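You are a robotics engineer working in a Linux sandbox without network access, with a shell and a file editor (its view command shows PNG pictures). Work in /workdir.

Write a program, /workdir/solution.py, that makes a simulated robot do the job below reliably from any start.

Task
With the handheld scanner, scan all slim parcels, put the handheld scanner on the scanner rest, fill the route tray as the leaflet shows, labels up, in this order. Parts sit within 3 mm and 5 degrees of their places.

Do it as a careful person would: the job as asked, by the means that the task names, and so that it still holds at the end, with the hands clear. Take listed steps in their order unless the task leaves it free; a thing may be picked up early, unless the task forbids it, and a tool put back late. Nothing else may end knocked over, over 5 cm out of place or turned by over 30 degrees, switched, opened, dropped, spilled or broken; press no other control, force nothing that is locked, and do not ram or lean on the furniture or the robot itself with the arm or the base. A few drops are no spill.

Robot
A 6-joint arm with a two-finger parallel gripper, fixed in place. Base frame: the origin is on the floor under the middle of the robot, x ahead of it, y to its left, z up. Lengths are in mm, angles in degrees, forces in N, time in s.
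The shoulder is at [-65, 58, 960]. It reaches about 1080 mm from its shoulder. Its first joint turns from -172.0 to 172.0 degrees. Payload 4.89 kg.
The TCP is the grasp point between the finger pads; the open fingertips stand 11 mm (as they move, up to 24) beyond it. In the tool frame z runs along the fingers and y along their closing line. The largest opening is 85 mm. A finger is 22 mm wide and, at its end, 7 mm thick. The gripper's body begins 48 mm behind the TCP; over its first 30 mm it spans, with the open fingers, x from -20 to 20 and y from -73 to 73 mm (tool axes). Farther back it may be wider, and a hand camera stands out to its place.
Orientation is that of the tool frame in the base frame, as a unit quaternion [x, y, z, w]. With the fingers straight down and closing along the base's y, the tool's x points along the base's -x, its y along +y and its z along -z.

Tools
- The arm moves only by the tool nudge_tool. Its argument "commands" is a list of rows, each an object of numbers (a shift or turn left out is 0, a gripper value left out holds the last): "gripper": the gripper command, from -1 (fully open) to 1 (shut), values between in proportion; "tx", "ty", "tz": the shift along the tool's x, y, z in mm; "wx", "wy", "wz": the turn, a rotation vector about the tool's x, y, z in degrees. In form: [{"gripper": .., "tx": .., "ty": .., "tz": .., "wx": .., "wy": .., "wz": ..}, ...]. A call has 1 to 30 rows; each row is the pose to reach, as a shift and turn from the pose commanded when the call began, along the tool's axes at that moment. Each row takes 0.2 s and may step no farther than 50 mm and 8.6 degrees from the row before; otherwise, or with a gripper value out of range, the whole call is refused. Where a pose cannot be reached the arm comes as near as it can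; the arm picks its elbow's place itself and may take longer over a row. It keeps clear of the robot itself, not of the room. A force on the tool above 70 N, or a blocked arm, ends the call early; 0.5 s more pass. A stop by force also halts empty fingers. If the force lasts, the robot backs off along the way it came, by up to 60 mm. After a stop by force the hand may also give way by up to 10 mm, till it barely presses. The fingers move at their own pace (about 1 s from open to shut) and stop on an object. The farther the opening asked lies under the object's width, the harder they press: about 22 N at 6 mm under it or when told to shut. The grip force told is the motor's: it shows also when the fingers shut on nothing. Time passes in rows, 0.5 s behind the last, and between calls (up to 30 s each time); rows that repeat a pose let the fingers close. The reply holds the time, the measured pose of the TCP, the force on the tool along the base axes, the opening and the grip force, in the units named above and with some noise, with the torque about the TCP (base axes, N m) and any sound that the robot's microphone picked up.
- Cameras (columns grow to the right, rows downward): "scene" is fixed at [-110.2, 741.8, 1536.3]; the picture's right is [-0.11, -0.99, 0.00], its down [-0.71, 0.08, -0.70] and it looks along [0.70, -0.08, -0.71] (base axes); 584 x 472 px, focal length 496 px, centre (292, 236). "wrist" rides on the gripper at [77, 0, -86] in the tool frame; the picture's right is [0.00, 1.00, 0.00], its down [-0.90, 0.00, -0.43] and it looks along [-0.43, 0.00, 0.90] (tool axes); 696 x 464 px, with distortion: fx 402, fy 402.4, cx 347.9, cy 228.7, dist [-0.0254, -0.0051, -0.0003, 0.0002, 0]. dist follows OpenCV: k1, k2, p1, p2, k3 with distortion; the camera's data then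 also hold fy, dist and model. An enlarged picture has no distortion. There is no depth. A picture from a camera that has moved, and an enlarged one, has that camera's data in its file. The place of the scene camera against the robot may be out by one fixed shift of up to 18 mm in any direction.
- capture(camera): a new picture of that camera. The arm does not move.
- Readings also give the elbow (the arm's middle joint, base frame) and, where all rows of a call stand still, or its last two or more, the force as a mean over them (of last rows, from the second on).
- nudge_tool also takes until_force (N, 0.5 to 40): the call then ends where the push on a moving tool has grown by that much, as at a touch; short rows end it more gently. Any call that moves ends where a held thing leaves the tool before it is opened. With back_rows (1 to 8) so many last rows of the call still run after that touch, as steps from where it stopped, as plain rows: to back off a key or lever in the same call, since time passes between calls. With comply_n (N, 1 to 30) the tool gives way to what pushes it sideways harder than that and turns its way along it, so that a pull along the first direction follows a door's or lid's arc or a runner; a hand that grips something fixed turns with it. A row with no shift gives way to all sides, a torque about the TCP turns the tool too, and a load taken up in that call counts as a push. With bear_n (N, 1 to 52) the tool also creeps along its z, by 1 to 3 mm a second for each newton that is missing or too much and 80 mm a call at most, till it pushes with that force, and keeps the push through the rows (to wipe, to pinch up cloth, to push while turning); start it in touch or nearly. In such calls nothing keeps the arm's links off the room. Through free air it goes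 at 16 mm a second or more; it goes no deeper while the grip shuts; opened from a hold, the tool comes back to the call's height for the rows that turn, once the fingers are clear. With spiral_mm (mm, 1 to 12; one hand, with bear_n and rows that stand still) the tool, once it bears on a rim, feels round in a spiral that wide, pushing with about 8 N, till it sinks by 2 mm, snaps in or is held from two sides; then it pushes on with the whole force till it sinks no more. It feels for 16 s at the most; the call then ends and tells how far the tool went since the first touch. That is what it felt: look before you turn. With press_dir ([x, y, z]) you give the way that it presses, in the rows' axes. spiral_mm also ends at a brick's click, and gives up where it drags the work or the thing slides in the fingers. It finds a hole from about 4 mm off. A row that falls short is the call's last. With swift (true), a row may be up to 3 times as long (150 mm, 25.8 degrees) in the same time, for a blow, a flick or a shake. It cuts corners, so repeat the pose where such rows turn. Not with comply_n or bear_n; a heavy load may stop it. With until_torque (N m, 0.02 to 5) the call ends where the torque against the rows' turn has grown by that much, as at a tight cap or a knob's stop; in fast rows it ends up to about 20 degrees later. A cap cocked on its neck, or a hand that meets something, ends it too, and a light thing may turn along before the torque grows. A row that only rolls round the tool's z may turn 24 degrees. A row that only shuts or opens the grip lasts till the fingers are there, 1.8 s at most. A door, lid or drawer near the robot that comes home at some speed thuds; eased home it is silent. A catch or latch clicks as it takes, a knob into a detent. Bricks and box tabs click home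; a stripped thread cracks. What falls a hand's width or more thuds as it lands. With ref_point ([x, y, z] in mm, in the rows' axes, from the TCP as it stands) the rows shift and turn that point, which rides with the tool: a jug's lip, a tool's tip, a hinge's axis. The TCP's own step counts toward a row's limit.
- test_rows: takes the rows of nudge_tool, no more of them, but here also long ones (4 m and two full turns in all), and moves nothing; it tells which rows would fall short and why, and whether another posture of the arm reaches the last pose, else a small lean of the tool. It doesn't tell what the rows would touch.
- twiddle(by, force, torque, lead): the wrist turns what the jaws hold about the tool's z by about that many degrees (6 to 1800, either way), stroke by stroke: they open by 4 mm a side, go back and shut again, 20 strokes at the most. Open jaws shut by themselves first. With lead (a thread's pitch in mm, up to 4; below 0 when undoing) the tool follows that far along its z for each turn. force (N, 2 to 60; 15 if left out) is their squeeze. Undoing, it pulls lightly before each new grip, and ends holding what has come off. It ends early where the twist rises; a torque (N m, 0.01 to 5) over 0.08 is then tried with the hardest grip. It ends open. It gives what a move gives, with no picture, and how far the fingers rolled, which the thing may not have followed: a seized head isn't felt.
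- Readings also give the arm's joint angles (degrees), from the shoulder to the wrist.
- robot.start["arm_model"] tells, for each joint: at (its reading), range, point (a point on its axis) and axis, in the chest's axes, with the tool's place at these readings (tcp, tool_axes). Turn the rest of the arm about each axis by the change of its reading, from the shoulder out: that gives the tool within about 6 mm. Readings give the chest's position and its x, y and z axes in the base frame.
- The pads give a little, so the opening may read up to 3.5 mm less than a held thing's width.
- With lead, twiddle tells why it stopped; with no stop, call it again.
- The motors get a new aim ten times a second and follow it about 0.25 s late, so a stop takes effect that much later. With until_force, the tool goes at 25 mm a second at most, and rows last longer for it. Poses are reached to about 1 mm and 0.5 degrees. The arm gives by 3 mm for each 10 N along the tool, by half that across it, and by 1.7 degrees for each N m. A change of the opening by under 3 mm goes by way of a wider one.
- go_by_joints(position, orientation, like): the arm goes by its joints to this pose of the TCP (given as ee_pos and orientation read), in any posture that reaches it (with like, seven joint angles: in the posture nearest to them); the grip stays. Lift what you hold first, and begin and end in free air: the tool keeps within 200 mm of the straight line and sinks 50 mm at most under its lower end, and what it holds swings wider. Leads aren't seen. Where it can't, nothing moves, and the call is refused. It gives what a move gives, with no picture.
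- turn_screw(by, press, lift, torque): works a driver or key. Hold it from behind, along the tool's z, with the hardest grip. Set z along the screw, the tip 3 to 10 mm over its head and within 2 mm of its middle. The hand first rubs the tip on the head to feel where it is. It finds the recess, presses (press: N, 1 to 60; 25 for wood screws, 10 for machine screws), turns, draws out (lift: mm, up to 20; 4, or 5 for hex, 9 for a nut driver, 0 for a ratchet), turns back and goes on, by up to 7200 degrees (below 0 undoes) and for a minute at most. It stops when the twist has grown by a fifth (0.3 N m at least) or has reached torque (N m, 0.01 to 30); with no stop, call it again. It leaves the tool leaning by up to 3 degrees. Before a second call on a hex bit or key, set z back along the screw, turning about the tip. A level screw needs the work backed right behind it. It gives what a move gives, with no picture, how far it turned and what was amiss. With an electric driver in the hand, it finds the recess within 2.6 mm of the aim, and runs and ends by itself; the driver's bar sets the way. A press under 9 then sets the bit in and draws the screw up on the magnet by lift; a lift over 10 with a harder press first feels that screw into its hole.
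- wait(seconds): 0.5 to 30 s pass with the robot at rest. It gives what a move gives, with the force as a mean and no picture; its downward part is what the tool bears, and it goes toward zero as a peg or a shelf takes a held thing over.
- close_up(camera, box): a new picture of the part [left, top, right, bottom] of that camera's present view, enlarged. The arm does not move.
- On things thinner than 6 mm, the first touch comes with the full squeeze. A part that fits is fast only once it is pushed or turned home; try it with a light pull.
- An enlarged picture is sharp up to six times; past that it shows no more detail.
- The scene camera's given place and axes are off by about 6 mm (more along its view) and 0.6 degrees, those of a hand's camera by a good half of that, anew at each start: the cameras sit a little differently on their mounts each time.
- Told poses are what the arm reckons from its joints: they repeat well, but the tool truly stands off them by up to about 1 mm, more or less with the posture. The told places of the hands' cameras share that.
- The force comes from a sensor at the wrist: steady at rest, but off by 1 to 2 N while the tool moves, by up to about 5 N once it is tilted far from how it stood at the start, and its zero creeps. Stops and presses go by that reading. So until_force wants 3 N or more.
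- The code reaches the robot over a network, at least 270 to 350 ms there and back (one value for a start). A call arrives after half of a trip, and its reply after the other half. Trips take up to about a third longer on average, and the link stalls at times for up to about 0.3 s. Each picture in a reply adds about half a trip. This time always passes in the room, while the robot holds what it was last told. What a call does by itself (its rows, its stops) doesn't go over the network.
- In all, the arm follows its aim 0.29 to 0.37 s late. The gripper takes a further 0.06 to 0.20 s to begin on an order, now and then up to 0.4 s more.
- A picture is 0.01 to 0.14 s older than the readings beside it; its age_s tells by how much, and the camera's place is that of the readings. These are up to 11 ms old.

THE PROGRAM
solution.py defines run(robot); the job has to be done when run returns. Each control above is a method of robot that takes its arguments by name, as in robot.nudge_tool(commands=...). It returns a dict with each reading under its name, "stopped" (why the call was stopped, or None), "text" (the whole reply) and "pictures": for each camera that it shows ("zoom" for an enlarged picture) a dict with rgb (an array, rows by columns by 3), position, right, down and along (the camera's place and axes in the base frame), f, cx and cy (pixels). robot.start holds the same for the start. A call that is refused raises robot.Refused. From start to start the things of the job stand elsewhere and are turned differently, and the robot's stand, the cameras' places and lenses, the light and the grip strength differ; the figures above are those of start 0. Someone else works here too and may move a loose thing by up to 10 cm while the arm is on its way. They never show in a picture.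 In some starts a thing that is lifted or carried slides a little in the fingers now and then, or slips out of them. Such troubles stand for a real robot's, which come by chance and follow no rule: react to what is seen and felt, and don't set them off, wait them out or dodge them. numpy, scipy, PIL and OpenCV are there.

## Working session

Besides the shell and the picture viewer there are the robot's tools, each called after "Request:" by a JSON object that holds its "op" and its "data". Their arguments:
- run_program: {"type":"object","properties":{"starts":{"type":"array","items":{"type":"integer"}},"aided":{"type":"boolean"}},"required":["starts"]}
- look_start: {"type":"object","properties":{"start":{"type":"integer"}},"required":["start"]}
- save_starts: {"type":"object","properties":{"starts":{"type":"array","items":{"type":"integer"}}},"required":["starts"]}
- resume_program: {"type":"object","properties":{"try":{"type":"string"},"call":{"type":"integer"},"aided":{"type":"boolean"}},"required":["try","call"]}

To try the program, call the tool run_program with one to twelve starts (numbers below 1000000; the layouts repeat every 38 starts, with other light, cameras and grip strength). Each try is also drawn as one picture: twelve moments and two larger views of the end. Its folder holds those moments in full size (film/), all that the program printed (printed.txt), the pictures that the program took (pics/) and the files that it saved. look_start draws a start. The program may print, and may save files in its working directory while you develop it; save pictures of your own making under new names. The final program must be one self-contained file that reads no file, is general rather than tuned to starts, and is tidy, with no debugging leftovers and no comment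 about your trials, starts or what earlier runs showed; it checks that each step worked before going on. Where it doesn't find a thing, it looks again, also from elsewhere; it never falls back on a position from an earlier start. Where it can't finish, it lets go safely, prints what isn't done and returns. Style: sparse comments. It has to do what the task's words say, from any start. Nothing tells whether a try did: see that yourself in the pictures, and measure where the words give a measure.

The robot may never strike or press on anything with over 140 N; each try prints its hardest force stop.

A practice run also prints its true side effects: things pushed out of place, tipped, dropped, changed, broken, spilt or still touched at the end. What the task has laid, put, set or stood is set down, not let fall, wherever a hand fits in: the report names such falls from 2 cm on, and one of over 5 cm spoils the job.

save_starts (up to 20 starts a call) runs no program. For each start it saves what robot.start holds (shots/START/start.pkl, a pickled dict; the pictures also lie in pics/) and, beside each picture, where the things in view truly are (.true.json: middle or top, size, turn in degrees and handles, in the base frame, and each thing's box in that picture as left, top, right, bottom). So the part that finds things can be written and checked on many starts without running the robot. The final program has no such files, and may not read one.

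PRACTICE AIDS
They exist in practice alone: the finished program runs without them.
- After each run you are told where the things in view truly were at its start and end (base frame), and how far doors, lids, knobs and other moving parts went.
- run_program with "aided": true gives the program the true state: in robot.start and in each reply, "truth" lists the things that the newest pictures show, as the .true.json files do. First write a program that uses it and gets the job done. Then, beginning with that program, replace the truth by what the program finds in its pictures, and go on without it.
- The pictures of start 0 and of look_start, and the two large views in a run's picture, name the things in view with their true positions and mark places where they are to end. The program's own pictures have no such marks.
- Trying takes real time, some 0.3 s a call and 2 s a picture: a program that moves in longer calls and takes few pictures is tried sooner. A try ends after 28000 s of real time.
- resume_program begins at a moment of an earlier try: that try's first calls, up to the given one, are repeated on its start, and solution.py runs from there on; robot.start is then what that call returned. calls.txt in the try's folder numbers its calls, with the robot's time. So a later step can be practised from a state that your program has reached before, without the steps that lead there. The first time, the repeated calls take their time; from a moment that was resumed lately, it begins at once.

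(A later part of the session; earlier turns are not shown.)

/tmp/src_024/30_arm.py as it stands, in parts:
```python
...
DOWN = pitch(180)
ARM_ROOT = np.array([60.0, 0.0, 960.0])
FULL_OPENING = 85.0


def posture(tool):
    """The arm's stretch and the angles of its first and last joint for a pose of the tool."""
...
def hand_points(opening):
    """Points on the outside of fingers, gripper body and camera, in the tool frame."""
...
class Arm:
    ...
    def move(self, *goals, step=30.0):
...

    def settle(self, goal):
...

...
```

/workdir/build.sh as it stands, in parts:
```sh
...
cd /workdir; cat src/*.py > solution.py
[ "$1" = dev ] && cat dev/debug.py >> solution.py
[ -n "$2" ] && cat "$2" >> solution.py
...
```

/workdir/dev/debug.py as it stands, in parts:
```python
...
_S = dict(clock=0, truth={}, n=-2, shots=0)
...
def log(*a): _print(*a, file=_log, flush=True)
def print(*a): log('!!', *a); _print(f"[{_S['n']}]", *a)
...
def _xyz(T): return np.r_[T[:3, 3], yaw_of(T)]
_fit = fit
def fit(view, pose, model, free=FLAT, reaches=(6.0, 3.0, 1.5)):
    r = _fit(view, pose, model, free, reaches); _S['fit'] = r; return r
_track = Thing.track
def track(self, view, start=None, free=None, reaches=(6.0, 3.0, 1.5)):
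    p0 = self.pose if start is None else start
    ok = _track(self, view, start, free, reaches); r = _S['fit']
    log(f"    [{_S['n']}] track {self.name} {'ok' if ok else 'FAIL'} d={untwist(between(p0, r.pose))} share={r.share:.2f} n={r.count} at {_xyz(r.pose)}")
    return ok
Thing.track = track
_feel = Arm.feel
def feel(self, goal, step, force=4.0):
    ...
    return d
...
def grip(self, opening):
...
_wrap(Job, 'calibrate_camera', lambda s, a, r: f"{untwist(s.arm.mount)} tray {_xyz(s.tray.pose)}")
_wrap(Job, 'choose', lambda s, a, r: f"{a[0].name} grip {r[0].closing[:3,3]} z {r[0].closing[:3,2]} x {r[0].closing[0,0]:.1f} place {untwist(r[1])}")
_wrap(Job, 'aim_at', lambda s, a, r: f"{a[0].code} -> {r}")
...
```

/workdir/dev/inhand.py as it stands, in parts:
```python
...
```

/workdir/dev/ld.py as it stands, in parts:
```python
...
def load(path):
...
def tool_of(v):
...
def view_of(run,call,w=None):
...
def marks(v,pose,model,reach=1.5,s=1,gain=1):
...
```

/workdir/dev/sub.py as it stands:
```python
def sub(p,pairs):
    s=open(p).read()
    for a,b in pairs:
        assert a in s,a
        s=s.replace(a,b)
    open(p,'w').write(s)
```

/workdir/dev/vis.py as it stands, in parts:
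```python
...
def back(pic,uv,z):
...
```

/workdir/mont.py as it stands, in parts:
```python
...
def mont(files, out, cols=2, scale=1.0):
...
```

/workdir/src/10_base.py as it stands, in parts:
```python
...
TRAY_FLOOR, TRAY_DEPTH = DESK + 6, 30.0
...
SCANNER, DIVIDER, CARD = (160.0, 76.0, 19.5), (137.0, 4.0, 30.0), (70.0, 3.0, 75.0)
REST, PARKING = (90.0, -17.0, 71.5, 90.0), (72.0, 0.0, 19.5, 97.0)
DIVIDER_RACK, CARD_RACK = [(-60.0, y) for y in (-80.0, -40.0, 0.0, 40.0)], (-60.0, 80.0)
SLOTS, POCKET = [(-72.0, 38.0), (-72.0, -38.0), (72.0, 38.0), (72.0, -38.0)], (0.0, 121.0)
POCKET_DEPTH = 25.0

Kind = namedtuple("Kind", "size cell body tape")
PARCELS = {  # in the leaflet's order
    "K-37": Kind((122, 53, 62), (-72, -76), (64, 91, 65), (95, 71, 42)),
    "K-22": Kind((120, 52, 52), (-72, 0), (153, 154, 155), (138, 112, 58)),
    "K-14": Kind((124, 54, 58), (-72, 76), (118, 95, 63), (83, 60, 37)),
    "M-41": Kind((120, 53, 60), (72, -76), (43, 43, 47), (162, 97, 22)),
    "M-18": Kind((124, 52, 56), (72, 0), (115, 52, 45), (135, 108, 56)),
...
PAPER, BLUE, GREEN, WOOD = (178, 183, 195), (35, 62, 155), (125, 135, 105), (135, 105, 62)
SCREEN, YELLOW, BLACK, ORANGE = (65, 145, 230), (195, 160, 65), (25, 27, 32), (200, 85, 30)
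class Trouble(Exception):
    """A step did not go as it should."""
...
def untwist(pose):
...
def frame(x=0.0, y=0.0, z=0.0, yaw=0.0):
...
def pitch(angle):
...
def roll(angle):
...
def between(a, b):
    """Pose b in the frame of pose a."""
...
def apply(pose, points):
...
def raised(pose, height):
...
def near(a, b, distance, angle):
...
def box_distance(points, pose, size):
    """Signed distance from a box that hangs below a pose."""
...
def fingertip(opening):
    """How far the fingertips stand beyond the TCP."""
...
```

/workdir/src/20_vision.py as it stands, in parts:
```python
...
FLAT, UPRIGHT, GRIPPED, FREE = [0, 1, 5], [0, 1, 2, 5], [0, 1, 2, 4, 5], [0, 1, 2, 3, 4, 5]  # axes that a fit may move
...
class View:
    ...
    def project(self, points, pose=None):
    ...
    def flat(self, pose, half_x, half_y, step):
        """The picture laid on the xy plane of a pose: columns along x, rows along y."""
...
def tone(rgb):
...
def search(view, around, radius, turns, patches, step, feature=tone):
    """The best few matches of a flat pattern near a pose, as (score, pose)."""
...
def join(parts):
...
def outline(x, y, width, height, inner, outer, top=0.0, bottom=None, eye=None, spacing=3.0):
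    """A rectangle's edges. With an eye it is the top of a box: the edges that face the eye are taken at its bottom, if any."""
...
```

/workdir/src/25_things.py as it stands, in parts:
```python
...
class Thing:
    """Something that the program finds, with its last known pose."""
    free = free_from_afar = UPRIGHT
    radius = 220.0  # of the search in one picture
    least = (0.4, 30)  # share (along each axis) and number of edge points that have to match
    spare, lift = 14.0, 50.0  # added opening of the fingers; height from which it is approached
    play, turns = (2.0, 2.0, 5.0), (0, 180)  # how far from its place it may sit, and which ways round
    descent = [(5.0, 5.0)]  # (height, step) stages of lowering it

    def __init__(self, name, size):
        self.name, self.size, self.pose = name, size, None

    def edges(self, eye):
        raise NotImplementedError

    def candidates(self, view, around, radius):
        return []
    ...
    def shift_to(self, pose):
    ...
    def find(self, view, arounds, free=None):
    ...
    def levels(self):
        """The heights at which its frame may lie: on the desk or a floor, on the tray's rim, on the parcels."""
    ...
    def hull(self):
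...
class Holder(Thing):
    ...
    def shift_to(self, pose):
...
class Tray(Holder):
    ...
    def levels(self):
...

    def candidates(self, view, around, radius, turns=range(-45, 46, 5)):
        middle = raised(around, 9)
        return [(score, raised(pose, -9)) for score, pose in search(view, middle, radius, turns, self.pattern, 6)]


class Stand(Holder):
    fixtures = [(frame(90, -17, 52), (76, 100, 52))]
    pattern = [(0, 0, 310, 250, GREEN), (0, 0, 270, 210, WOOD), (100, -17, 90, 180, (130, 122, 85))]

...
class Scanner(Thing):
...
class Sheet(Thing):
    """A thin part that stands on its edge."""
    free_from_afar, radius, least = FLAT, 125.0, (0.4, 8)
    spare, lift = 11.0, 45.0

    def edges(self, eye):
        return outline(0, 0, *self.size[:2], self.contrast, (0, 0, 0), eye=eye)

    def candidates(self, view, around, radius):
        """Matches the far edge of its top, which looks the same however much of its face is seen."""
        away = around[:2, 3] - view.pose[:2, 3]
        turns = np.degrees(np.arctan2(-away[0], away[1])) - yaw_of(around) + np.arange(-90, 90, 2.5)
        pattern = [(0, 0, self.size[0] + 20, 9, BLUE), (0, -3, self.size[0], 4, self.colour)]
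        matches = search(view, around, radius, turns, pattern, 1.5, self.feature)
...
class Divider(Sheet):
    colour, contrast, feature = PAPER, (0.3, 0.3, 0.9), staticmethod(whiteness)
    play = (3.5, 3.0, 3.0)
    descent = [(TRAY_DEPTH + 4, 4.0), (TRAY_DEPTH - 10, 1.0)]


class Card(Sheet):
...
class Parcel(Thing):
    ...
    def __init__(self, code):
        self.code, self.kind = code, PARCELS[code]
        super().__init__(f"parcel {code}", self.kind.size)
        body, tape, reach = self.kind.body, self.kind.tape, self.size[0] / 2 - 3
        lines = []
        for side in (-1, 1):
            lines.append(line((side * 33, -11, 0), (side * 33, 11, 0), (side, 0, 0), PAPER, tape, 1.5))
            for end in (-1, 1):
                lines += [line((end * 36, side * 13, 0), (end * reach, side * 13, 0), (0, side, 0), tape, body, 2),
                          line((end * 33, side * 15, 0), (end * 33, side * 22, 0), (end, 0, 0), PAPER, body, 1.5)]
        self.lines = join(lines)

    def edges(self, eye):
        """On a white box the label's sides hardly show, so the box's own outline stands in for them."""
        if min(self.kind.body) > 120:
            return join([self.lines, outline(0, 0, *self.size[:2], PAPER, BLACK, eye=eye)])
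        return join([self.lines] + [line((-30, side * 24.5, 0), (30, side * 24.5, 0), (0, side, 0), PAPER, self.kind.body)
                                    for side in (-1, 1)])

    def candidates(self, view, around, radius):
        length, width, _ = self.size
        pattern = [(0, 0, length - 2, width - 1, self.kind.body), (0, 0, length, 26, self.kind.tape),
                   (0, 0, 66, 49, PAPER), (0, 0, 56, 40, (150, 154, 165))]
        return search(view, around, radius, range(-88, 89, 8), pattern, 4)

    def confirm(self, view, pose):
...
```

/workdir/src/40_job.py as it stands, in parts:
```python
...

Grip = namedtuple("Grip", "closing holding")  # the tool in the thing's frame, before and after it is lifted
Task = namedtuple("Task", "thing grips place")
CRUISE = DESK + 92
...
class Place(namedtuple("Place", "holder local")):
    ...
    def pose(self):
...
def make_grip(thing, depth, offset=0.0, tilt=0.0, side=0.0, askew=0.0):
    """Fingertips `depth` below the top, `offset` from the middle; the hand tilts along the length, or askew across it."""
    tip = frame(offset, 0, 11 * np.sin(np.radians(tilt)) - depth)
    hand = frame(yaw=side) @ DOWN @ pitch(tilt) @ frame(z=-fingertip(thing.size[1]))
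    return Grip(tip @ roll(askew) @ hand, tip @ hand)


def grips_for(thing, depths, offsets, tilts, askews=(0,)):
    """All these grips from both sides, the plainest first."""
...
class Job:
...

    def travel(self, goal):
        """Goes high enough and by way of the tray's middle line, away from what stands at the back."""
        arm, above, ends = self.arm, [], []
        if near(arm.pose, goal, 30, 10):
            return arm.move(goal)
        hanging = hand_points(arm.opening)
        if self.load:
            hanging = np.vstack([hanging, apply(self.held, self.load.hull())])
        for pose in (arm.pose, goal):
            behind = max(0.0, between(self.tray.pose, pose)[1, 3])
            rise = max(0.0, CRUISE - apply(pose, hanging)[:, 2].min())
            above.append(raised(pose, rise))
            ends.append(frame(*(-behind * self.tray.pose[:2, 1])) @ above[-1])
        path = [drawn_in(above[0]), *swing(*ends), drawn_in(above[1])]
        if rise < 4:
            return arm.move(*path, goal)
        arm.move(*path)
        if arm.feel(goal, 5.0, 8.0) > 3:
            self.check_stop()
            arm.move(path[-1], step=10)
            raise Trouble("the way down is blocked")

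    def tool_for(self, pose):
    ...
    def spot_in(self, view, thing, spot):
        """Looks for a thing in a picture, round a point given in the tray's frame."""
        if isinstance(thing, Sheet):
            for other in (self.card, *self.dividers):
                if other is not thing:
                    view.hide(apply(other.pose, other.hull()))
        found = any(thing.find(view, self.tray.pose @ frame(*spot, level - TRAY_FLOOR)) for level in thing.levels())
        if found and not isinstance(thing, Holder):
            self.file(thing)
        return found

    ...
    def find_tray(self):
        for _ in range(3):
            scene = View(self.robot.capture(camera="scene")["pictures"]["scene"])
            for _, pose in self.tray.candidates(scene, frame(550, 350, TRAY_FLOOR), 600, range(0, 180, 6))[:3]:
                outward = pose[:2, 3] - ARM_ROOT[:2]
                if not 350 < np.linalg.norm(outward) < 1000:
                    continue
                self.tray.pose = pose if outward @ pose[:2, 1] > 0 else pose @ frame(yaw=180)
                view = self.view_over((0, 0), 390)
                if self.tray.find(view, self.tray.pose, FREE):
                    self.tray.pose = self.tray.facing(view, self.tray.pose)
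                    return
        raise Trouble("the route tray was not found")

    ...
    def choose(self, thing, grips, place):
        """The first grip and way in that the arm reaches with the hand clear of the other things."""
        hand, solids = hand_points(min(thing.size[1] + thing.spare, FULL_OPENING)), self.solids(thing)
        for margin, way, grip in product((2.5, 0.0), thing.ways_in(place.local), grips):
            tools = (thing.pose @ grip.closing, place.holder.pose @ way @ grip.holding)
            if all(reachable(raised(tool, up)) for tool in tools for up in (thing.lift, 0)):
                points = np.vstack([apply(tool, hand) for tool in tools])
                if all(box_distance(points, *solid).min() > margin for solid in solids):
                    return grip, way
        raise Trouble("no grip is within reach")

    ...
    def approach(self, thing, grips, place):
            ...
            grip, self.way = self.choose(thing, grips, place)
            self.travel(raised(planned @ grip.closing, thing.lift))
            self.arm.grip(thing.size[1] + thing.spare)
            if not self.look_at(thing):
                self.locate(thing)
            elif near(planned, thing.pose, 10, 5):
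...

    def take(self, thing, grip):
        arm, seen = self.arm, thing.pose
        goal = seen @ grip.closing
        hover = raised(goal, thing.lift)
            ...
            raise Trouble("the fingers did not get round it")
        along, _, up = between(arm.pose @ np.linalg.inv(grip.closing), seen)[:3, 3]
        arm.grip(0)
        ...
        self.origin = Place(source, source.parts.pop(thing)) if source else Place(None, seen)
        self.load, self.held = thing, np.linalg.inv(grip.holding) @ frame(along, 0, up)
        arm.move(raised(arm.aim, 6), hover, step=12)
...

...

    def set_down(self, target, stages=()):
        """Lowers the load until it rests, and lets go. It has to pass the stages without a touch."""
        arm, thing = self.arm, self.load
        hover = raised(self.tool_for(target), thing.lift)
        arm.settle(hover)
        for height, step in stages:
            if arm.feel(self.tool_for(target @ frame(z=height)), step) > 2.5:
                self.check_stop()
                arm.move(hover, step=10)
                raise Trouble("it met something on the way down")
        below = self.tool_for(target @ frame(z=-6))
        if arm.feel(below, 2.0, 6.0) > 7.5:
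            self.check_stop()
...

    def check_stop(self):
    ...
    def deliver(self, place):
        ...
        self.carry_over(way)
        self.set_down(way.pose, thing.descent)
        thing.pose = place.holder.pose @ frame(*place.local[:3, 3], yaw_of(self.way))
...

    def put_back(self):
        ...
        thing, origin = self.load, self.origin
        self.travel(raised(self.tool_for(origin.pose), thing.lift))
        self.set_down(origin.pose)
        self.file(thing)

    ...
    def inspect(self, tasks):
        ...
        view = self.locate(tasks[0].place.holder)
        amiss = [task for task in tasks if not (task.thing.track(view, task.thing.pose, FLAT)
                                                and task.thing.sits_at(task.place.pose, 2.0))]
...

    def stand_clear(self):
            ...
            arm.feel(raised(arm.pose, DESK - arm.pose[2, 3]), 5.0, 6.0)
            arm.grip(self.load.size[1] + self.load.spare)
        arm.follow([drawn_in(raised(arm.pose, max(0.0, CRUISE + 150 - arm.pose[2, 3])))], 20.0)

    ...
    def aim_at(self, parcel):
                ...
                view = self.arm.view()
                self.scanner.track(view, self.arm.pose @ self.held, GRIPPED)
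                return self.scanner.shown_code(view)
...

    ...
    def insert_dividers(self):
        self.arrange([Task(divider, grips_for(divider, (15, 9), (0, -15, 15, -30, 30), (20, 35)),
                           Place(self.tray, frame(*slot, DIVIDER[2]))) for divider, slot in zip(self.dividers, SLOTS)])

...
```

```bash
cd /workdir && python3 - <<'E'
exec(open('dev/sub.py').read())
sub('src/25_things.py',[("outline(0, 0, *self.size[:2], PAPER, BLACK, eye=eye)","outline(0, 0, self.size[0] - 0.7, self.size[1] - 0.7, PAPER, BLACK, eye=eye)")])
E
python3 dev/inhand.py K-22 | awk '!(($1=="026_start1" && $2>400)||($1=="026_start12" && $2>445))' | cut -c1-130 | sed 's/old [0-9.]* //' | head -64
```

```text
024_start3 338 K-22 rest  new 0.95 186 z 806.9 | free 0.95 186 [ 0.02  0.03  0.15 -0.62  0.49  0.01]
024_start3 343 K-22 rest  new 0.94 183 z 805.8 | free 0.93 182 [-0.    0.01 -0.09 -0.08  0.29  0.  ]
024_start3 346 K-22 held 52.0 new 0.68 121 z 877.8 | free 0.79 134 [ 0.03  0.07 -0.41 -1.76 -0.13 -0.02]
024_start3 348 K-22 held 52.0 new 0.92 155 z 879.2 | free 0.91 152 [-0.01  0.18  0.18 -1.97  0.48  0.02]
024_start3 356 K-22 rest  new 1.00 190 z 809.1 | free 1.00 190 [ 0.09  0.01  0.15 -0.06  0.93  0.04]
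024_start4 336 K-22 rest  new 0.97 188 z 806.6 | free 0.97 188 [ 0.01  0.05  0.12 -1.    0.38  0.01]
024_start4 341 K-22 rest  new 0.96 183 z 806.0 | free 0.95 181 [ 0.02  0.01  0.07 -0.15  0.2  -0.  ]
024_start4 344 K-22 held 52.2 new 0.86 146 z 876.7 | free 0.77 132 [ 0.04  0.09 -0.17 -1.74 -0.46  0.1 ]
024_start4 346 K-22 held 52.2 new 0.93 157 z 879.2 | free 0.92 151 [ 0.02  0.12  0.02 -1.51  0.3   0.04]
024_start4 354 K-22 rest  new 1.00 190 z 808.6 | free 1.00 190 [ 0.03  0.01  0.05 -0.33  0.62  0.01]
024_start5 334 K-22 rest  new 0.91 165 z 806.7 | free 0.92 166 [-0.    0.03  0.03 -0.6   0.14  0.  ]
024_start5 341 K-22 rest  new 0.92 166 z 806.6 | free 0.93 167 [-0.01  0.03  0.02 -0.53  0.21 -0.  ]
024_start5 346 K-22 rest  new 0.70 115 z 805.9 | free 0.66 113 [ 0.    0.03 -0.06 -0.28  0.08  0.  ]
024_start5 349 K-22 held 52.1 new 0.69 92 z 877.3 | free 0.73 101 [-0.11 -0.1   0.14 -0.57 -0.71 -0.19]
024_start5 351 K-22 held 52.1 new 0.78 117 z 877.3 | free 0.78 121 [ 0.02  0.02 -0.03 -0.28 -0.   -0.  ]
024_start5 359 K-22 rest  new 0.95 168 z 808.7 | free 0.97 169 [-0.08  0.02  0.25 -0.27  0.57 -0.01]
026_start0 533 K-22 rest  new 0.97 187 z 807.8 | free 0.97 187 [-0.04  0.02 -0.05 -0.15 -0.29 -0.03]
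026_start0 538 K-22 rest  new 0.88 163 z 807.1 | free 0.93 165 [ 0.    0.15  0.08 -2.2   0.03 -0.03]
026_start0 541 K-22 held 52.8 new 0.73 122 z 879.3 | free 0.78 136 [-0.01  0.21 -0.1  -5.98 -0.19 -0.01]
026_start0 544 K-22 held 52.8 new 0.78 122 z 879.9 | free 0.93 138 [ 0.05  0.35 -0.06 -4.76 -1.16 -0.19]
026_start0 552 K-22 rest  new 1.00 190 z 809.7 | free 1.00 190 [-0.06  0.02  0.03 -0.55 -0.44 -0.03]
026_start1 389 K-22 rest  new 0.91 162 z 806.0 | free 0.91 162 [-0.1   0.03  0.19 -0.71  0.48  0.03]
026_start1 396 K-22 rest  new 0.91 160 z 806.2 | free 0.91 160 [-0.05  0.03  0.04 -0.6   0.32  0.01]
026_start10 360 K-22 rest  new 1.00 190 z 806.9 | free 1.00 190 [ 0.02  0.    0.01 -0.08  0.13  0.01]
026_start10 365 K-22 rest  new 0.95 154 z 806.3 | free 0.95 154 [-0.03  0.06  0.05 -0.9  -0.16 -0.01]
026_start10 368 K-22 held 52.8 new 0.71 111 z 877.6 | free 0.71 111 [ 0.    0.01 -0.   -0.24 -0.16 -0.  ]
026_start10 371 K-22 held 52.8 new 0.86 121 z 880.6 | free 0.97 134 [-0.04  0.42 -0.14 -4.89 -0.18 -0.12]
026_start10 380 K-22 rest  new 1.00 190 z 808.8 | free 1.00 190 [-0.05  0.02 -0.02 -0.42 -0.3  -0.01]
026_start12 381 K-22 rest  new 1.00 190 z 806.7 | free 1.00 190 [ 0.06  0.01  0.07 -0.17  0.64  0.08]
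026_start12 386 K-22 rest  new 0.84 143 z 806.3 | free 0.90 149 [-0.04  0.04  0.   -1.09 -0.15 -0.03]
026_start12 389 K-22 held 53.6 new 0.75 114 z 877.3 | free 0.97 138 [ 0.08  0.13 -0.17 -2.78 -0.73 -0.25]
026_start12 392 K-22 held 53.6 new 0.53 83 z 880.7 | free 0.93 133 [ 0.01  0.66  0.71 -8.85  0.34  0.47]
026_start12 401 K-22 rest  new 0.96 185 z 808.6 | free 0.96 185 [ 0.08  0.01  0.09 -0.13  0.66  0.01]
026_start12 404 K-22 rest  new 0.88 161 z 808.3 | free 0.93 167 [-0.05 -0.01  0.08  0.19  0.38 -0.03]
026_start12 411 K-22 rest  new 0.93 165 z 808.1 | free 0.93 167 [-0.05 -0.    0.1   0.12  0.34 -0.01]
026_start12 416 K-22 rest  new 0.67 123 z 807.8 | free 0.65 123 [-0.04 -0.07 -0.12  0.42  0.31 -0.05]
026_start12 419 K-22 held 52.8 new 0.61 99 z 879.8 | free 0.60 98 [-0.02  0.03  0.33  0.41 -0.08  0.08]
026_start12 421 K-22 held 52.8 new 0.44 75 z 871.9 | free 0.48 92 [ 0.26 -0.29 -1.46  2.82  7.32 -0.56]
026_start12 423 K-22 held 52.8 new 0.37 72 z 878.0 | free 0.50 87 [ 0.23 -0.17 -0.3   2.32  1.33  0.04]
026_start12 430 K-22 rest  new 0.75 144 z 808.2 | free 0.86 155 [-0.1  -0.01  0.15  0.02  0.26  0.01]
026_start12 433 K-22 rest  new 0.86 154 z 808.4 | free 0.89 161 [-0.06  0.01 -0.02 -0.33  0.56 -0.03]
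026_start12 440 K-22 rest  new 0.90 160 z 808.6 | free 0.90 163 [-0.05  0.02  0.06 -0.26  0.45 -0.01]
026_start15 353 K-22 rest  new 0.98 188 z 806.5 | free 0.99 189 [-0.01  0.03  0.05 -0.6  -0.04  0.  ]
026_start15 358 K-22 rest  new 0.94 161 z 806.0 | free 0.94 161 [-0.19  0.14  0.3  -1.84 -0.26  0.  ]
026_start15 361 K-22 held 52.8 new 0.76 124 z 877.4 | free 0.83 132 [ 0.12  0.3  -0.17 -4.68 -0.35  0.02]
026_start15 365 K-22 held 52.8 new 0.86 134 z 879.8 | free 0.97 143 [ 0.04  0.33  0.21 -4.23  1.15 -0.09]
026_start15 374 K-22 rest  new 1.00 190 z 808.9 | free 1.00 190 [ 0.13 -0.02 -0.07  0.16  0.97 -0.06]
026_start2 402 K-22 rest  new 0.95 169 z 806.8 | free 0.95 169 [-0.03  0.02  0.04 -0.41  0.22 -0.  ]
026_start2 406 K-22 rest  new 0.74 131 z 805.9 | free 0.74 130 [-0.05  0.01 -0.   -0.12  0.23 -0.02]
026_start2 409 K-22 held 52.1 new 0.69 104 z 877.8 | free 0.64 101 [ 0.06  0.05 -0.14 -0.77  0.2   0.02]
026_start2 412 K-22 held 52.1 new 0.71 110 z 878.4 | free 0.76 113 [ 0.01  0.02 -0.02 -0.26  0.92 -0.  ]
026_start2 420 K-22 rest  new 0.96 170 z 808.7 | free 0.96 170 [-0.04  0.02  0.13 -0.33  0.45 -0.03]
```

```bash
cd /workdir && python3 - <<'E'
exec(open('dev/sub.py').read())
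sub('src/25_things.py',[
("""    descent = [(5.0, 5.0)]  # (height, step) stages of lowering it
""","""    descent, tries = [(5.0, 5.0)], [(0, 0)]  # (height, step) stages of lowering it; shifts to try where it catches
"""),
("""    spare, lift = 11.0, 45.0
""","""    spare, lift = 11.0, 45.0
    tries = [(0, 0), (1.2, 0), (-1.2, 0), (0, 0.9), (0, -0.9), (2.4, 0), (-2.4, 0)]
"""),
])
sub('src/40_job.py',[
("""Grip = namedtuple("Grip", "closing holding")  # the tool in the thing's frame, before and after it is lifted
""",""),
("""    \"\"\"Fingertips `depth` below the top, `offset` from the middle; the hand tilts along the length, or askew across it.\"\"\"
    tip = frame(offset, 0, 11 * np.sin(np.radians(tilt)) - depth)
    hand = frame(yaw=side) @ DOWN @ pitch(tilt) @ frame(z=-fingertip(thing.size[1]))
    return Grip(tip @ roll(askew) @ hand, tip @ hand)
""","""    \"\"\"The tool in a thing's frame: fingertips `depth` below the top and `offset` from the middle,
    the hand tilted along the length or askew across it.\"\"\"
    tip = frame(offset, 0, 11 * np.sin(np.radians(tilt)) - depth)
    return tip @ roll(askew) @ frame(yaw=side) @ DOWN @ pitch(tilt) @ frame(z=-fingertip(thing.size[1]))
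"""),
("""    def travel(self, goal):
        \"\"\"Goes high enough and by way of the tray's middle line, away from what stands at the back.\"\"\"
        arm, above, ends = self.arm, [], []
        if near(arm.pose, goal, 30, 10):
            return arm.move(goal)
        hanging = hand_points(arm.opening)
        if self.load:
            hanging = np.vstack([hanging, apply(self.held, self.load.hull())])
""","""    def travel(self, goal, opening=None):
        \"\"\"Goes high enough and by way of the tray's middle line, away from what stands at the back.
        The fingers take their opening up there, clear of everything.\"\"\"
        arm, above, ends = self.arm, [], []
        if near(arm.pose, goal, 30, 10) and (opening is None or abs(opening - arm.opening) < 3):
            return arm.move(goal)
        hanging = hand_points(min(arm.opening, opening or FULL_OPENING))
        if self.load:
            hanging = np.vstack([hanging, apply(self.held, self.load.hull())])
"""),
("""        if rise < 4:
            return arm.move(*path, goal)
        arm.move(*path)
        if arm.feel(goal, 5.0, 8.0) > 3:
""","""        arm.move(*path, *[goal] * int(rise < 4))
        if opening is not None:
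            arm.grip(opening)
        if rise >= 4 and arm.feel(goal, 5.0, 8.0) > 3:
"""),
("""        found = any(thing.find(view, self.tray.pose @ frame(*spot, level - TRAY_FLOOR)) for level in thing.levels())
""","""        found = thing.find(view, [self.tray.pose @ frame(*spot, level - TRAY_FLOOR) for level in thing.levels()])
"""),
("self.tray.find(view, self.tray.pose, FREE)","self.tray.find(view, [self.tray.pose], FREE)"),
("""        hand, solids = hand_points(min(thing.size[1] + thing.spare, FULL_OPENING)), self.solids(thing)
""","""        hand, solids = hand_points(thing.opening), self.solids(thing)
"""),
("(thing.pose @ grip.closing, place.holder.pose @ way @ grip.holding)","(thing.pose @ grip, place.holder.pose @ way @ grip)"),
("""            self.travel(raised(planned @ grip.closing, thing.lift))
            self.arm.grip(thing.size[1] + thing.spare)
""","""            self.travel(raised(planned @ grip, thing.lift), thing.opening)
"""),
("goal = seen @ grip.closing","goal = seen @ grip"),
("np.linalg.inv(grip.closing)","np.linalg.inv(grip)"),
("np.linalg.inv(grip.holding)","np.linalg.inv(grip)"),
("""    def set_down(self, target, stages=()):
        \"\"\"Lowers the load until it rests, and lets go. It has to pass the stages without a touch.\"\"\"
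        arm, thing = self.arm, self.load
        hover = raised(self.tool_for(target), thing.lift)
        arm.settle(hover)
        for height, step in stages:
            if arm.feel(self.tool_for(target @ frame(z=height)), step) > 2.5:
                self.check_stop()
                arm.move(hover, step=10)
                raise Trouble("it met something on the way down")
        below = self.tool_for(target @ frame(z=-6))
""","""    def lower(self, target):
        \"\"\"Brings the load down to just over a pose without a touch; returns the pose that let it in.\"\"\"
        arm, thing = self.arm, self.load
        hover = raised(self.tool_for(target), thing.lift)
        arm.settle(hover)
        for shift in thing.tries:
            aim = target @ frame(*shift)
            if all(arm.feel(self.tool_for(aim @ frame(z=height)), step) <= 2.5 for height, step in thing.descent):
                return aim
            self.check_stop()
            arm.move(raised(arm.pose, 12), step=6)
        arm.move(hover, step=10)
        raise Trouble("it met something on the way down")

    def set_down(self, target):
        \"\"\"Lowers the load until it rests, and lets go.\"\"\"
        arm, thing = self.arm, self.load
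        hover, below = raised(self.tool_for(target), thing.lift), self.tool_for(target @ frame(z=-6))
"""),
("""        arm.grip(thing.size[1] + thing.spare)
        self.load, thing.pose = None, target
""","""        arm.grip(thing.opening)
        self.load, thing.pose = None, target
"""),
("self.set_down(way.pose, thing.descent)","self.set_down(self.lower(way.pose))"),
("""        self.travel(raised(self.tool_for(origin.pose), thing.lift))
        self.set_down(origin.pose)
""","""        hover = raised(self.tool_for(origin.pose), thing.lift)
        self.travel(hover)
        self.arm.settle(hover)
        self.set_down(origin.pose)
"""),
("arm.grip(self.load.size[1] + self.load.spare)","arm.grip(self.load.opening)"),
("task.thing.track(view, task.thing.pose, FLAT)","task.thing.track(view, free=FLAT)"),
("self.scanner.track(view, self.arm.pose @ self.held, GRIPPED)","self.scanner.track(view, [self.arm.pose @ self.held], GRIPPED)"),
("grips_for(divider, (15, 9), (0, -15, 15, -30, 30), (20, 35))","grips_for(divider, (15, 9), (0, 20, 40), (20, 35))"),
])
sub('src/25_things.py',[
("""        self.name, self.size, self.pose = name, size, None
""","""        self.name, self.size, self.pose = name, size, None

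    @property
    def opening(self):
        return min(self.size[1] + self.spare, FULL_OPENING)
""")])
sub('src/30_arm.py',[("FULL_OPENING = 85.0\n","")])
sub('src/10_base.py',[("POCKET_DEPTH = 25.0\n","POCKET_DEPTH = 25.0\nFULL_OPENING = 85.0\n")])
sub('dev/debug.py',[
("""_fit = fit
def fit(view, pose, model, free=FLAT, reaches=(6.0, 3.0, 1.5)):
    r = _fit(view, pose, model, free, reaches); _S['fit'] = r; return r
_track = Thing.track
def track(self, view, start=None, free=None, reaches=(6.0, 3.0, 1.5)):
    p0 = self.pose if start is None else start
    ok = _track(self, view, start, free, reaches); r = _S['fit']
""","""_fit = fit
def fit(view, pose, model, free=FLAT, reaches=(6.0, 3.0, 1.5)):
    r = _fit(view, pose, model, free, reaches); _S.setdefault('fits', []).append((pose, r)); return r
_track = Thing.track
def track(self, view, starts=None, free=None, reaches=(6.0, 3.0, 1.5)):
    _S['fits'] = []
    ok = _track(self, view, starts, free, reaches)
    if not _S['fits']: return ok
    p0, r = min(_S['fits'], key=lambda f: np.linalg.norm(f[1].pose[:3, 3] - self.pose[:3, 3]) if ok else -f[1].count)
    if len(_S['fits']) > 1 and self.pose is not None and near(_S['fits'][0][0], r.pose, 25, 20): p0 = _S['fits'][0][0]
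"""),
("r[0].closing","r[0]")])
E
cat > dev/j0.py <<'E'
exec(open('/workdir/dev/ld.py').read())
def job0(stand,tray):
    j=Job.__new__(Job)
    j.tray, j.stand = Tray("route tray"), Stand("stand")
    j.scanner = Scanner("scanner", SCANNER)
    j.dividers = [Divider(f"divider {n + 1}", DIVIDER) for n in range(len(SLOTS))]
    j.card = Card("route card", CARD); j.parcels=[]
    j.stand.parts = {divider: frame(*spot, DIVIDER[2] + 0.7) for divider, spot in zip(j.dividers, DIVIDER_RACK)}
    j.stand.parts[j.card] = frame(*CARD_RACK, CARD[2] + 0.7); j.stand.parts[j.scanner]=frame(*REST)
    j.stand.shift_to(stand); j.tray.pose=tray
    return j
E
python3 - <<'E'
exec(open('dev/j0.py').read())
j=job0(frame(826.6,309.8,758,-41.8),frame(625.2,578.2,756,-48.5))
for d,s in list(zip(j.dividers,SLOTS))[:3]: d.pose=j.tray.pose@frame(*s,30)
th=j.dividers[3]; pl=j.tray.pose@frame(*SLOTS[3],30)
hand, solids = hand_points(15), j.solids(th)
for o in product((15,9),(30,35,40,44),(10,20,),(0,)):
    g=make_grip(th,*o); tools=(th.pose@g, pl@g)
    st=[np.round(posture(raised(t,u))) for t in tools for u in (45,0)]
    cl=[[box_distance(apply(t,hand),*s).min() for s in solids] for t in tools]
    print(o,[float(s[0]) for s in st],np.round(np.min(cl,1),1),np.argmin(cl,1))
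E
```

```text
(15, 30, 10, 0) [772.0, 765.0, 674.0, 667.0] [-1.  27.1] [1 7]
(15, 30, 20, 0) [794.0, 788.0, 680.0, 674.0] [-1.  25.6] [1 7]
(15, 35, 10, 0) [774.0, 767.0, 674.0, 668.0] [-1.  22.1] [1 7]
(15, 35, 20, 0) [797.0, 790.0, 681.0, 675.0] [ 3.6 20.6] [1 7]
(15, 40, 10, 0) [776.0, 770.0, 675.0, 668.0] [-0.3 17.1] [1 7]
(15, 40, 20, 0) [799.0, 793.0, 682.0, 676.0] [ 6.8 15.6] [0 7]
(15, 44, 10, 0) [778.0, 771.0, 676.0, 669.0] [ 3.7 13.1] [1 7]
(15, 44, 20, 0) [801.0, 795.0, 683.0, 676.0] [ 6.8 11.6] [0 7]
(9, 30, 10, 0) [773.0, 766.0, 675.0, 668.0] [-1.  27.2] [1 7]
(9, 30, 20, 0) [795.0, 788.0, 681.0, 674.0] [ 0.5 25.7] [1 7]
(9, 35, 10, 0) [775.0, 768.0, 676.0, 668.0] [-1.  22.3] [1 7]
(9, 35, 20, 0) [798.0, 791.0, 682.0, 675.0] [ 3.6 20.7] [1 7]
(9, 40, 10, 0) [777.0, 770.0, 676.0, 669.0] [-0.3 17.3] [1 7]
(9, 40, 20, 0) [800.0, 793.0, 683.0, 676.0] [ 8.6 15.7] [1 7]
(9, 44, 10, 0) [779.0, 772.0, 677.0, 670.0] [ 3.7 13.4] [1 7]
(9, 44, 20, 0) [802.0, 795.0, 684.0, 677.0] [12.6 11.8] [1 7]
```

```bash
cd /workdir && sed -i 's/(0, 20, 40), (20, 35))/(0, 18, 37), (20, 35))/' src/40_job.py && python3 - <<'E'
exec(open('dev/j0.py').read())
v=view_of('026_start0',284,4); T=tool_of(v); C=between(T,v.pose)
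d=Divider('d',DIVIDER)
for o in ((15,0,20,0),(15,37,20,0),(15,-30,35,180)):
  for lift in (45,55,65):
    v.pose=raised(make_grip(d,*o),lift)@C
    print(o,lift,v.project(np.array([[-68.5,0,0],[68.5,0,0]])).round().tolist())
E
```

```text
(15, 0, 20, 0) 45 [[345.0, 103.0], [346.0, 433.0]]
(15, 0, 20, 0) 55 [[345.0, 108.0], [346.0, 420.0]]
(15, 0, 20, 0) 65 [[345.0, 113.0], [346.0, 408.0]]
(15, 37, 20, 0) 45 [[345.0, 5.0], [346.0, 350.0]]
(15, 37, 20, 0) 55 [[345.0, 16.0], [346.0, 341.0]]
(15, 37, 20, 0) 65 [[345.0, 26.0], [346.0, 333.0]]
(15, -30, 35, 180) 45 [[346.0, 395.0], [345.0, 77.0]]
(15, -30, 35, 180) 55 [[346.0, 389.0], [345.0, 88.0]]
(15, -30, 35, 180) 65 [[346.0, 384.0], [345.0, 98.0]]
```

```bash
cd /workdir && python3 - <<'E'
exec(open('dev/sub.py').read())
sub('src/25_things.py',[("""    play = (3.5, 3.0, 3.0)
""","""    lift, play = 60.0, (3.5, 3.0, 3.0)
""")])
E
grep -n "capture" runs/026_start2/calls.txt | tail -22 | head -8; python3 - <<'E'
exec(open('dev/j0.py').read())
t=Tray('t'); T=frame(625.5,437.7,756,-48.3)
ds=[Divider('d',DIVIDER) for _ in range(4)]
t.parts={d:frame(*s,30) for d,s in zip(ds,SLOTS)}
for c in PARCELS: p=Parcel(c); t.parts[p]=frame(*p.kind.cell,p.size[2])
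t.parts[Card('c',CARD)]=frame(*POCKET,80)
t.shift_to(T)
ims=[]
for c in (522,524):
    v=view_of('026_start2',c,68)
    print([(round(s,2),untwist(between(T,p))[[0,1,5]]) for s,p in t.candidates(v,T,220)])
    f=fit(v,T,t.edges); print(f.share,f.count,xyz(f.pose))
    ims.append(marks(v,T,t.edges,s=1.4))
mont(ims,'tmp/a.png',2)
E
```

```text
495:495 988.2 s capture
498:498 995.5 s capture
501:501 1002.3 s capture
506:506 1011.0 s capture
509:509 1016.3 s capture
512:512 1023.5 s capture
520:520 1038.2 s capture
523:523 1045.4 s captureTraceback (most recent call last):
  File "<stdin>", line 10, in <module>
  File "<string>", line 34, in view_of
  File "<string>", line 28, in pic
ValueError: 522 is not in list
```

View /workdir/tmp/a.png

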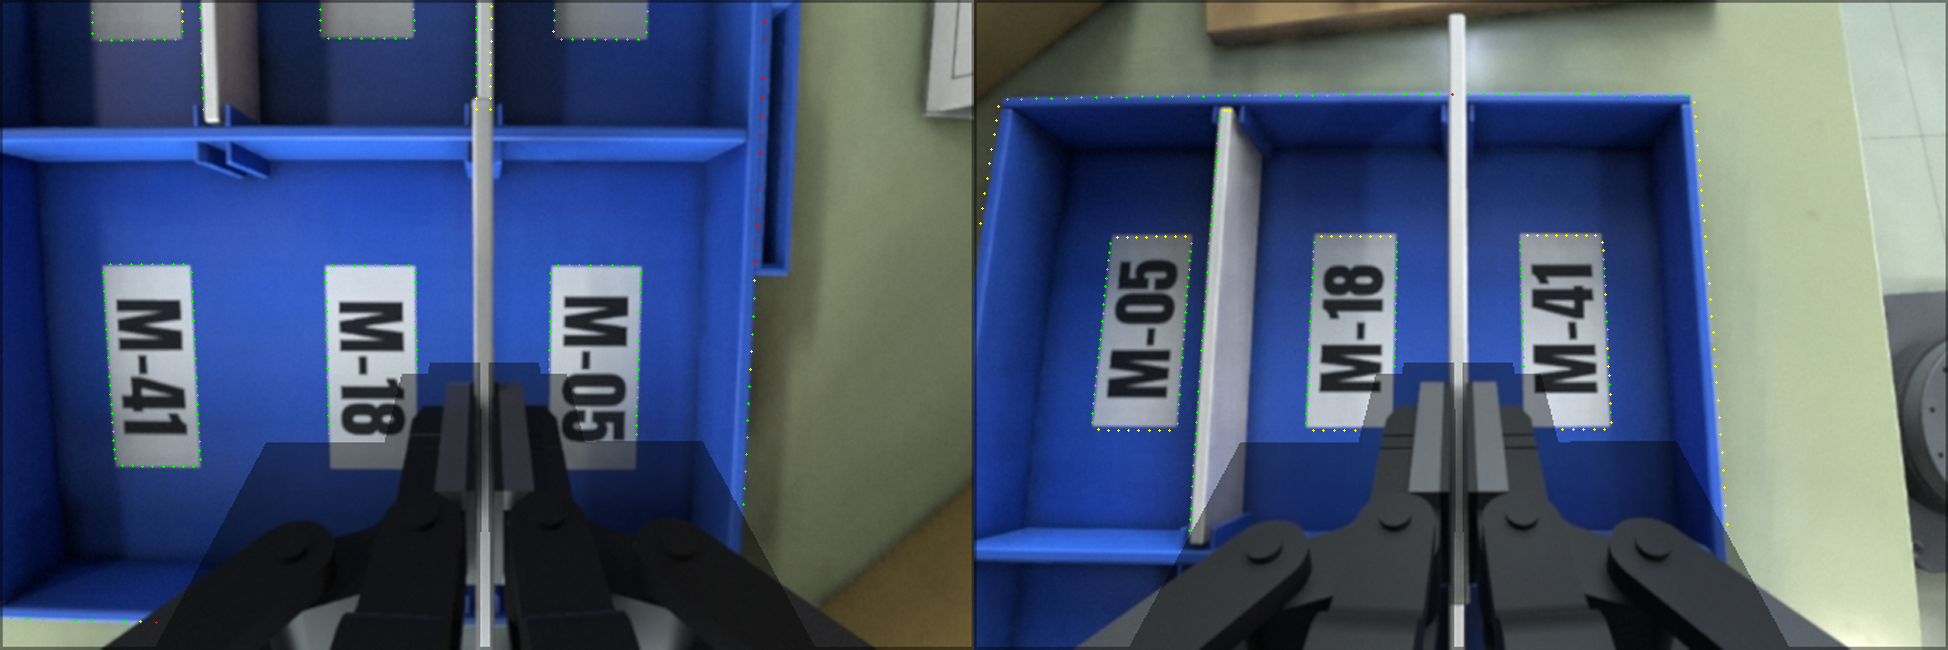

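```bash
cd /workdir && python3 - <<'E'
exec(open('dev/sub.py').read())
sub('src/25_things.py',[("""    def candidates(self, view, around, radius, turns=range(-45, 46, 5)):
        middle = raised(around, 9)
        return [(score, raised(pose, -9)) for score, pose in search(view, middle, radius, turns, self.pattern, 6)]
""","""    def candidates(self, view, around, radius, turns=range(-45, 46, 5)):
        \"\"\"Matches it at the height at which its contents make the plainest pattern.\"\"\"
        loads = [(x + place[0, 3], place[1, 3], *rest) for part, place in self.parts.items() if isinstance(part, Parcel)
                 for x, _, *rest in part.pattern]
        height = 9 + 1.7 * len(loads)
        matches = search(view, raised(around, height), radius, turns, self.pattern + loads, 6)
        return [(score, raised(pose, -height)) for score, pose in matches]
"""),
("""        self.lines = join(lines)
""","""        self.lines = join(lines)
        length, width, _ = self.size
        self.pattern = [(0, 0, length - 2, width - 1, body), (0, 0, length, 26, tape),
                        (0, 0, 66, 49, PAPER), (0, 0, 56, 40, (150, 154, 165))]
"""),
("""        length, width, _ = self.size
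        pattern = [(0, 0, length - 2, width - 1, self.kind.body), (0, 0, length, 26, self.kind.tape),
                   (0, 0, 66, 49, PAPER), (0, 0, 56, 40, (150, 154, 165))]
        return search(view, around, radius, range(-88, 89, 8), pattern, 4)
""","""        return search(view, around, radius, range(-88, 89, 8), self.pattern, 4)
""")])
E
cat > dev/traytest.py <<'E'
exec(open('/workdir/dev/j0.py').read())
def mk(n,T):
    t=Tray('t'); ds=[Divider('d',DIVIDER) for _ in range(4)]
    t.parts={d:frame(*s,30) for d,s in zip(ds,SLOTS)}
    for c in list(PARCELS)[:n]: p=Parcel(c); t.parts[p]=frame(*p.kind.cell,p.size[2])
    t.parts[Card('c',CARD)]=frame(*POCKET,80); t.shift_to(T); return t
ims=[]
for r,cs,n,T in (('026_start2',(523,525,527,529,531,533),6,frame(625.5,437.7,756,-48.3)),('026_start12',(406,435,442),2,frame(662.1,543.4,756,-48.8)),('026_start1',(392,399),1,frame(591.6,473.2,756,-48.7)),('026_start2',(498,),5,frame(625.5,437.7,756,-48.3))):
  for c in cs:
    t=mk(n,T); v=view_of(r,c,68)
    print(r,c,between(T,v.pose)[:3,3].round(),[(round(float(s),2),untwist(between(T,p))[[0,1,5]].round().tolist()) for s,p in t.candidates(v,T,220)][:3])
    t0=time.time(); ok=t.find(v,[T@frame(40,30,0,8)]); print('   ',ok,untwist(between(T,t.pose)),round(time.time()-t0,1))
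    if c in (523,406): ims.append(marks(v,T,t.edges,s=1.4))
mont(ims,'tmp/a.png',2)
E
python3 dev/traytest.py
```

```text
026_start2 523 [  -3. -163.  434.] [(0.56, [-0.0, 0.0, 0.0]), (0.4, [-0.0, -72.0, 0.0]), (0.34, [-138.0, 0.0, 0.0])]
    True [-0.13  0.54  0.    0.   -0.   -0.14] 1.1
026_start2 525 [  -3. -129.  433.] [(0.59, [-0.0, 0.0, 0.0]), (0.4, [-0.0, -72.0, 0.0]), (0.36, [-144.0, 0.0, 0.0])]
    True [ 0.29  0.45  0.    0.   -0.   -0.17] 1.1
026_start2 527 [  -4. -243.  433.] [(0.47, [-0.0, 0.0, 0.0]), (0.39, [-0.0, -72.0, 0.0]), (0.29, [-0.0, 78.0, 0.0])]
    True [-0.67  0.49  0.    0.   -0.   -0.16] 1.1
026_start2 529 [-154. -129.  434.] [(0.54, [-0.0, 0.0, 0.0]), (0.37, [-0.0, -72.0, 0.0]), (0.36, [-138.0, 0.0, 0.0])]
    True [ 0.75  0.71  0.    0.   -0.   -0.17] 1.1
026_start2 531 [ 146. -128.  434.] [(0.62, [-0.0, 0.0, 0.0]), (0.43, [-0.0, -72.0, 0.0]), (0.36, [-0.0, 78.0, 0.0])]
    True [-0.22 -0.18  0.    0.   -0.   -0.14] 1.1
026_start2 533 [-154. -244.  432.] [(0.43, [-0.0, 0.0, 0.0]), (0.36, [-0.0, -72.0, 0.0]), (0.31, [-144.0, 0.0, 0.0])]
    True [ 0.26  1.02  0.    0.   -0.   -0.2 ] 0.8
026_start12 406 [   1. -163.  429.] [(0.54, [-0.0, -0.0, -5.0]), (0.29, [-10.0, 28.0, 20.0]), (0.28, [-0.0, -72.0, -5.0])]
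    True [-0.26 -0.05  0.    0.   -0.   -0.04] 0.5
026_start12 435 [   1. -164.  429.] [(0.55, [-0.0, -0.0, -5.0]), (0.28, [-10.0, 28.0, 20.0]), (0.28, [-6.0, -72.0, -5.0])]
    True [-0.18  0.06  0.    0.   -0.    0.  ] 0.5
026_start12 442 [   1. -164.  428.] [(0.55, [-0.0, -0.0, -5.0]), (0.28, [-6.0, -72.0, -5.0]), (0.28, [-10.0, 28.0, 20.0])]
    True [-0.43  0.12  0.    0.   -0.   -0.01] 0.5
026_start1 392 [-402. -131.  432.] [(0.3, [-29.0, 33.0, 25.0]), (0.28, [-150.0, -7.0, 5.0])]
    False [ 0.  0.  0.  0. -0.  0.] 0.3
026_start1 399 [-404. -129.  433.] [(0.3, [-23.0, 36.0, 25.0]), (0.28, [-150.0, -7.0, 5.0])]
    False [ 0.  0.  0.  0. -0.  0.] 0.3
026_start2 498 [-414. -258.  433.] []
    False [-0.  0.  0.  0. -0.  0.] 0.1
```

View /workdir/tmp/a.png

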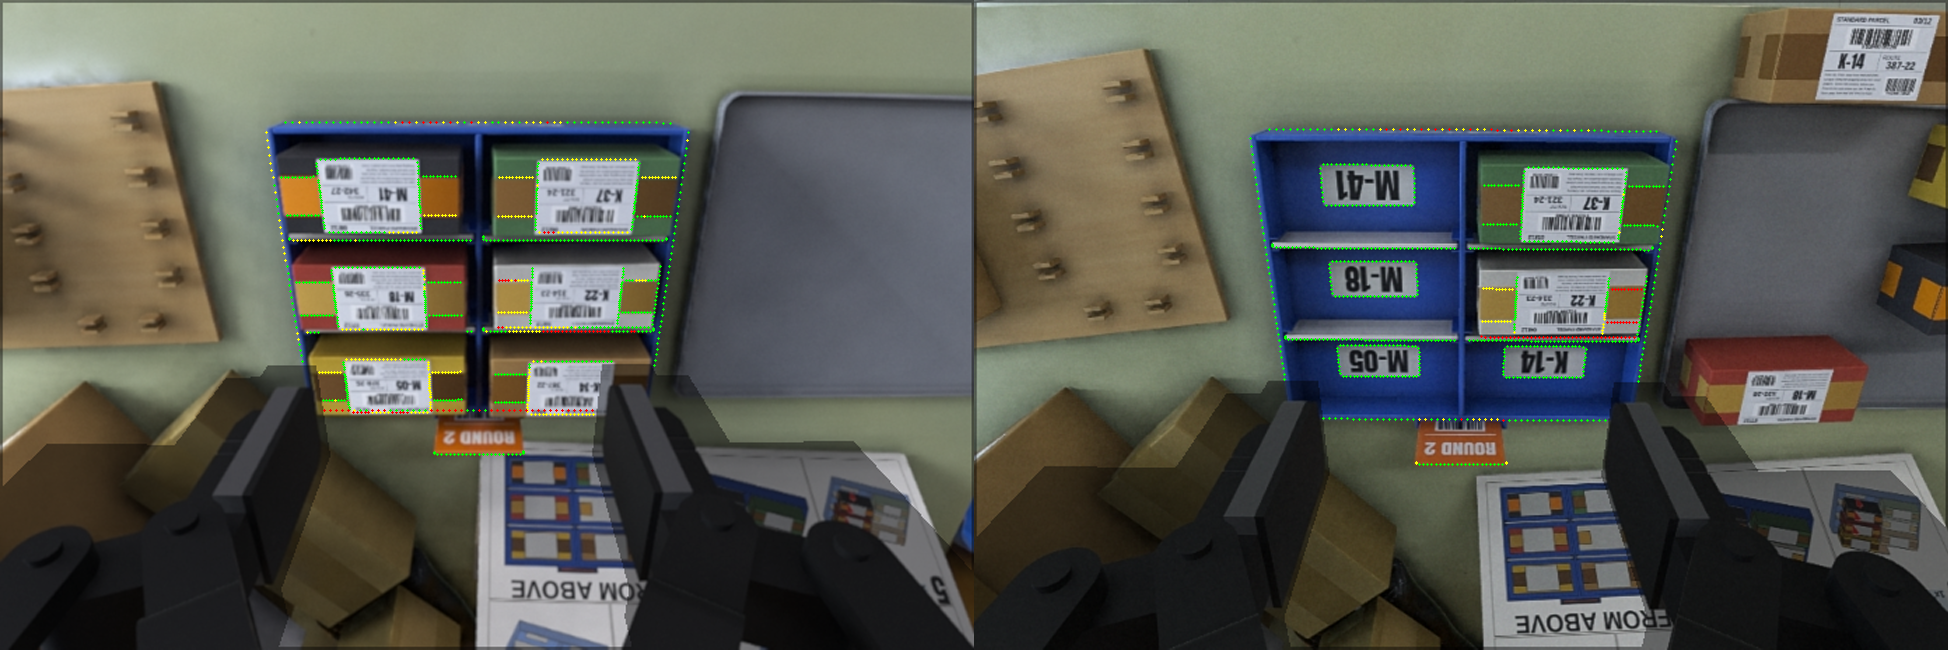

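```bash
cd /workdir && cat > dev/sheetcol.py <<'E'
exec(open('/workdir/dev/ld.py').read())
import re
for D in sorted(glob.glob('/workdir/runs/02[456]_*')):
    r=D.split('/')[-1]; out=[]
    for l in open(D+'/log.txt'):
        m=re.search(r'\[(\d+)\] track (divider \d|route card) (ok) d=\[(.*?)\] share=(\S+) n=(\d+) at \[(.*?)\]',l)
        if not m or 'card' in m[2]: continue
        c=int(m[1]); at=[float(x) for x in m[7].split()]
        v=view_of(r,c); pose=frame(*at)
        eye = between(pose, v.pose)[:3, 3]
        rgb, seen = v.flat(pose @ frame(y=-np.copysign(3, eye[1])), 65, 3, 3.0)
        inner,outer=(rgb[-1],rgb[0]) if eye[1]>0 else (rgb[0],rgb[-1])
        t=np.median(tone(inner[seen[0]&seen[-1]]),0)
        out.append((round(float(t[1]-t[2]),2),c,round(float(eye[2]))))
    out.sort(); print(r,len(out),out[0],out[len(out)//2],out[-4:])
E
python3 dev/sheetcol.py
```

```text
024_start1 20 (-0.01, 289, 132) (0.03, 218, 125) [(0.03, 287, 132), (0.05, 243, 125), (0.05, 264, 124), (0.06, 221, 125)]
024_start3 20 (-0.01, 262, 118) (0.03, 237, 117) [(0.04, 240, 117), (0.04, 283, 123), (0.05, 260, 118), (0.06, 220, 117)]
024_start4 20 (-0.03, 219, 122) (0.01, 278, 130) [(0.02, 275, 130), (0.03, 213, 122), (0.05, 236, 123), (0.05, 255, 123)]
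024_start5 20 (-0.04, 244, 121) (-0.01, 279, 128) [(-0.0, 276, 128), (0.01, 216, 121), (0.01, 273, 173), (0.02, 219, 121)]
025_start6 46 (-0.59, 153, 400) (-0.06, 293, 400) [(0.09, 169, 400), (0.09, 197, 400), (0.09, 211, 400), (0.1, 121, 399)]
025_start7 30 (-0.02, 23, 160) (-0.01, 112, 392) [(-0.01, 166, 393), (-0.01, 172, 392), (-0.01, 178, 392), (-0.0, 30, 114)]
026_start0 49 (-0.05, 238, 116) (0.0, 336, 123) [(0.01, 426, 396), (0.01, 430, 165), (0.01, 461, 396), (0.01, 465, 165)]
026_start1 24 (-0.01, 330, 131) (0.02, 294, 170) [(0.03, 327, 132), (0.05, 254, 126), (0.05, 302, 125), (0.06, 278, 126)]
026_start10 24 (-0.02, 231, 122) (0.01, 264, 167) [(0.03, 225, 121), (0.03, 252, 122), (0.04, 228, 121), (0.04, 273, 122)]
026_start12 28 (-0.06, 256, 122) (-0.02, 265, 168) [(0.0, 253, 122), (0.0, 277, 122), (0.0, 304, 401), (-0.0, 312, 400)]
026_start15 24 (-0.06, 253, 110) (-0.02, 220, 156) [(-0.01, 287, 163), (-0.0, 226, 111), (0.0, 270, 111), (0.01, 250, 111)]
026_start2 24 (-0.06, 353, 404) (-0.02, 282, 172) [(-0.01, 306, 171), (-0.01, 314, 126), (-0.01, 331, 178), (-0.0, 311, 126)]
```

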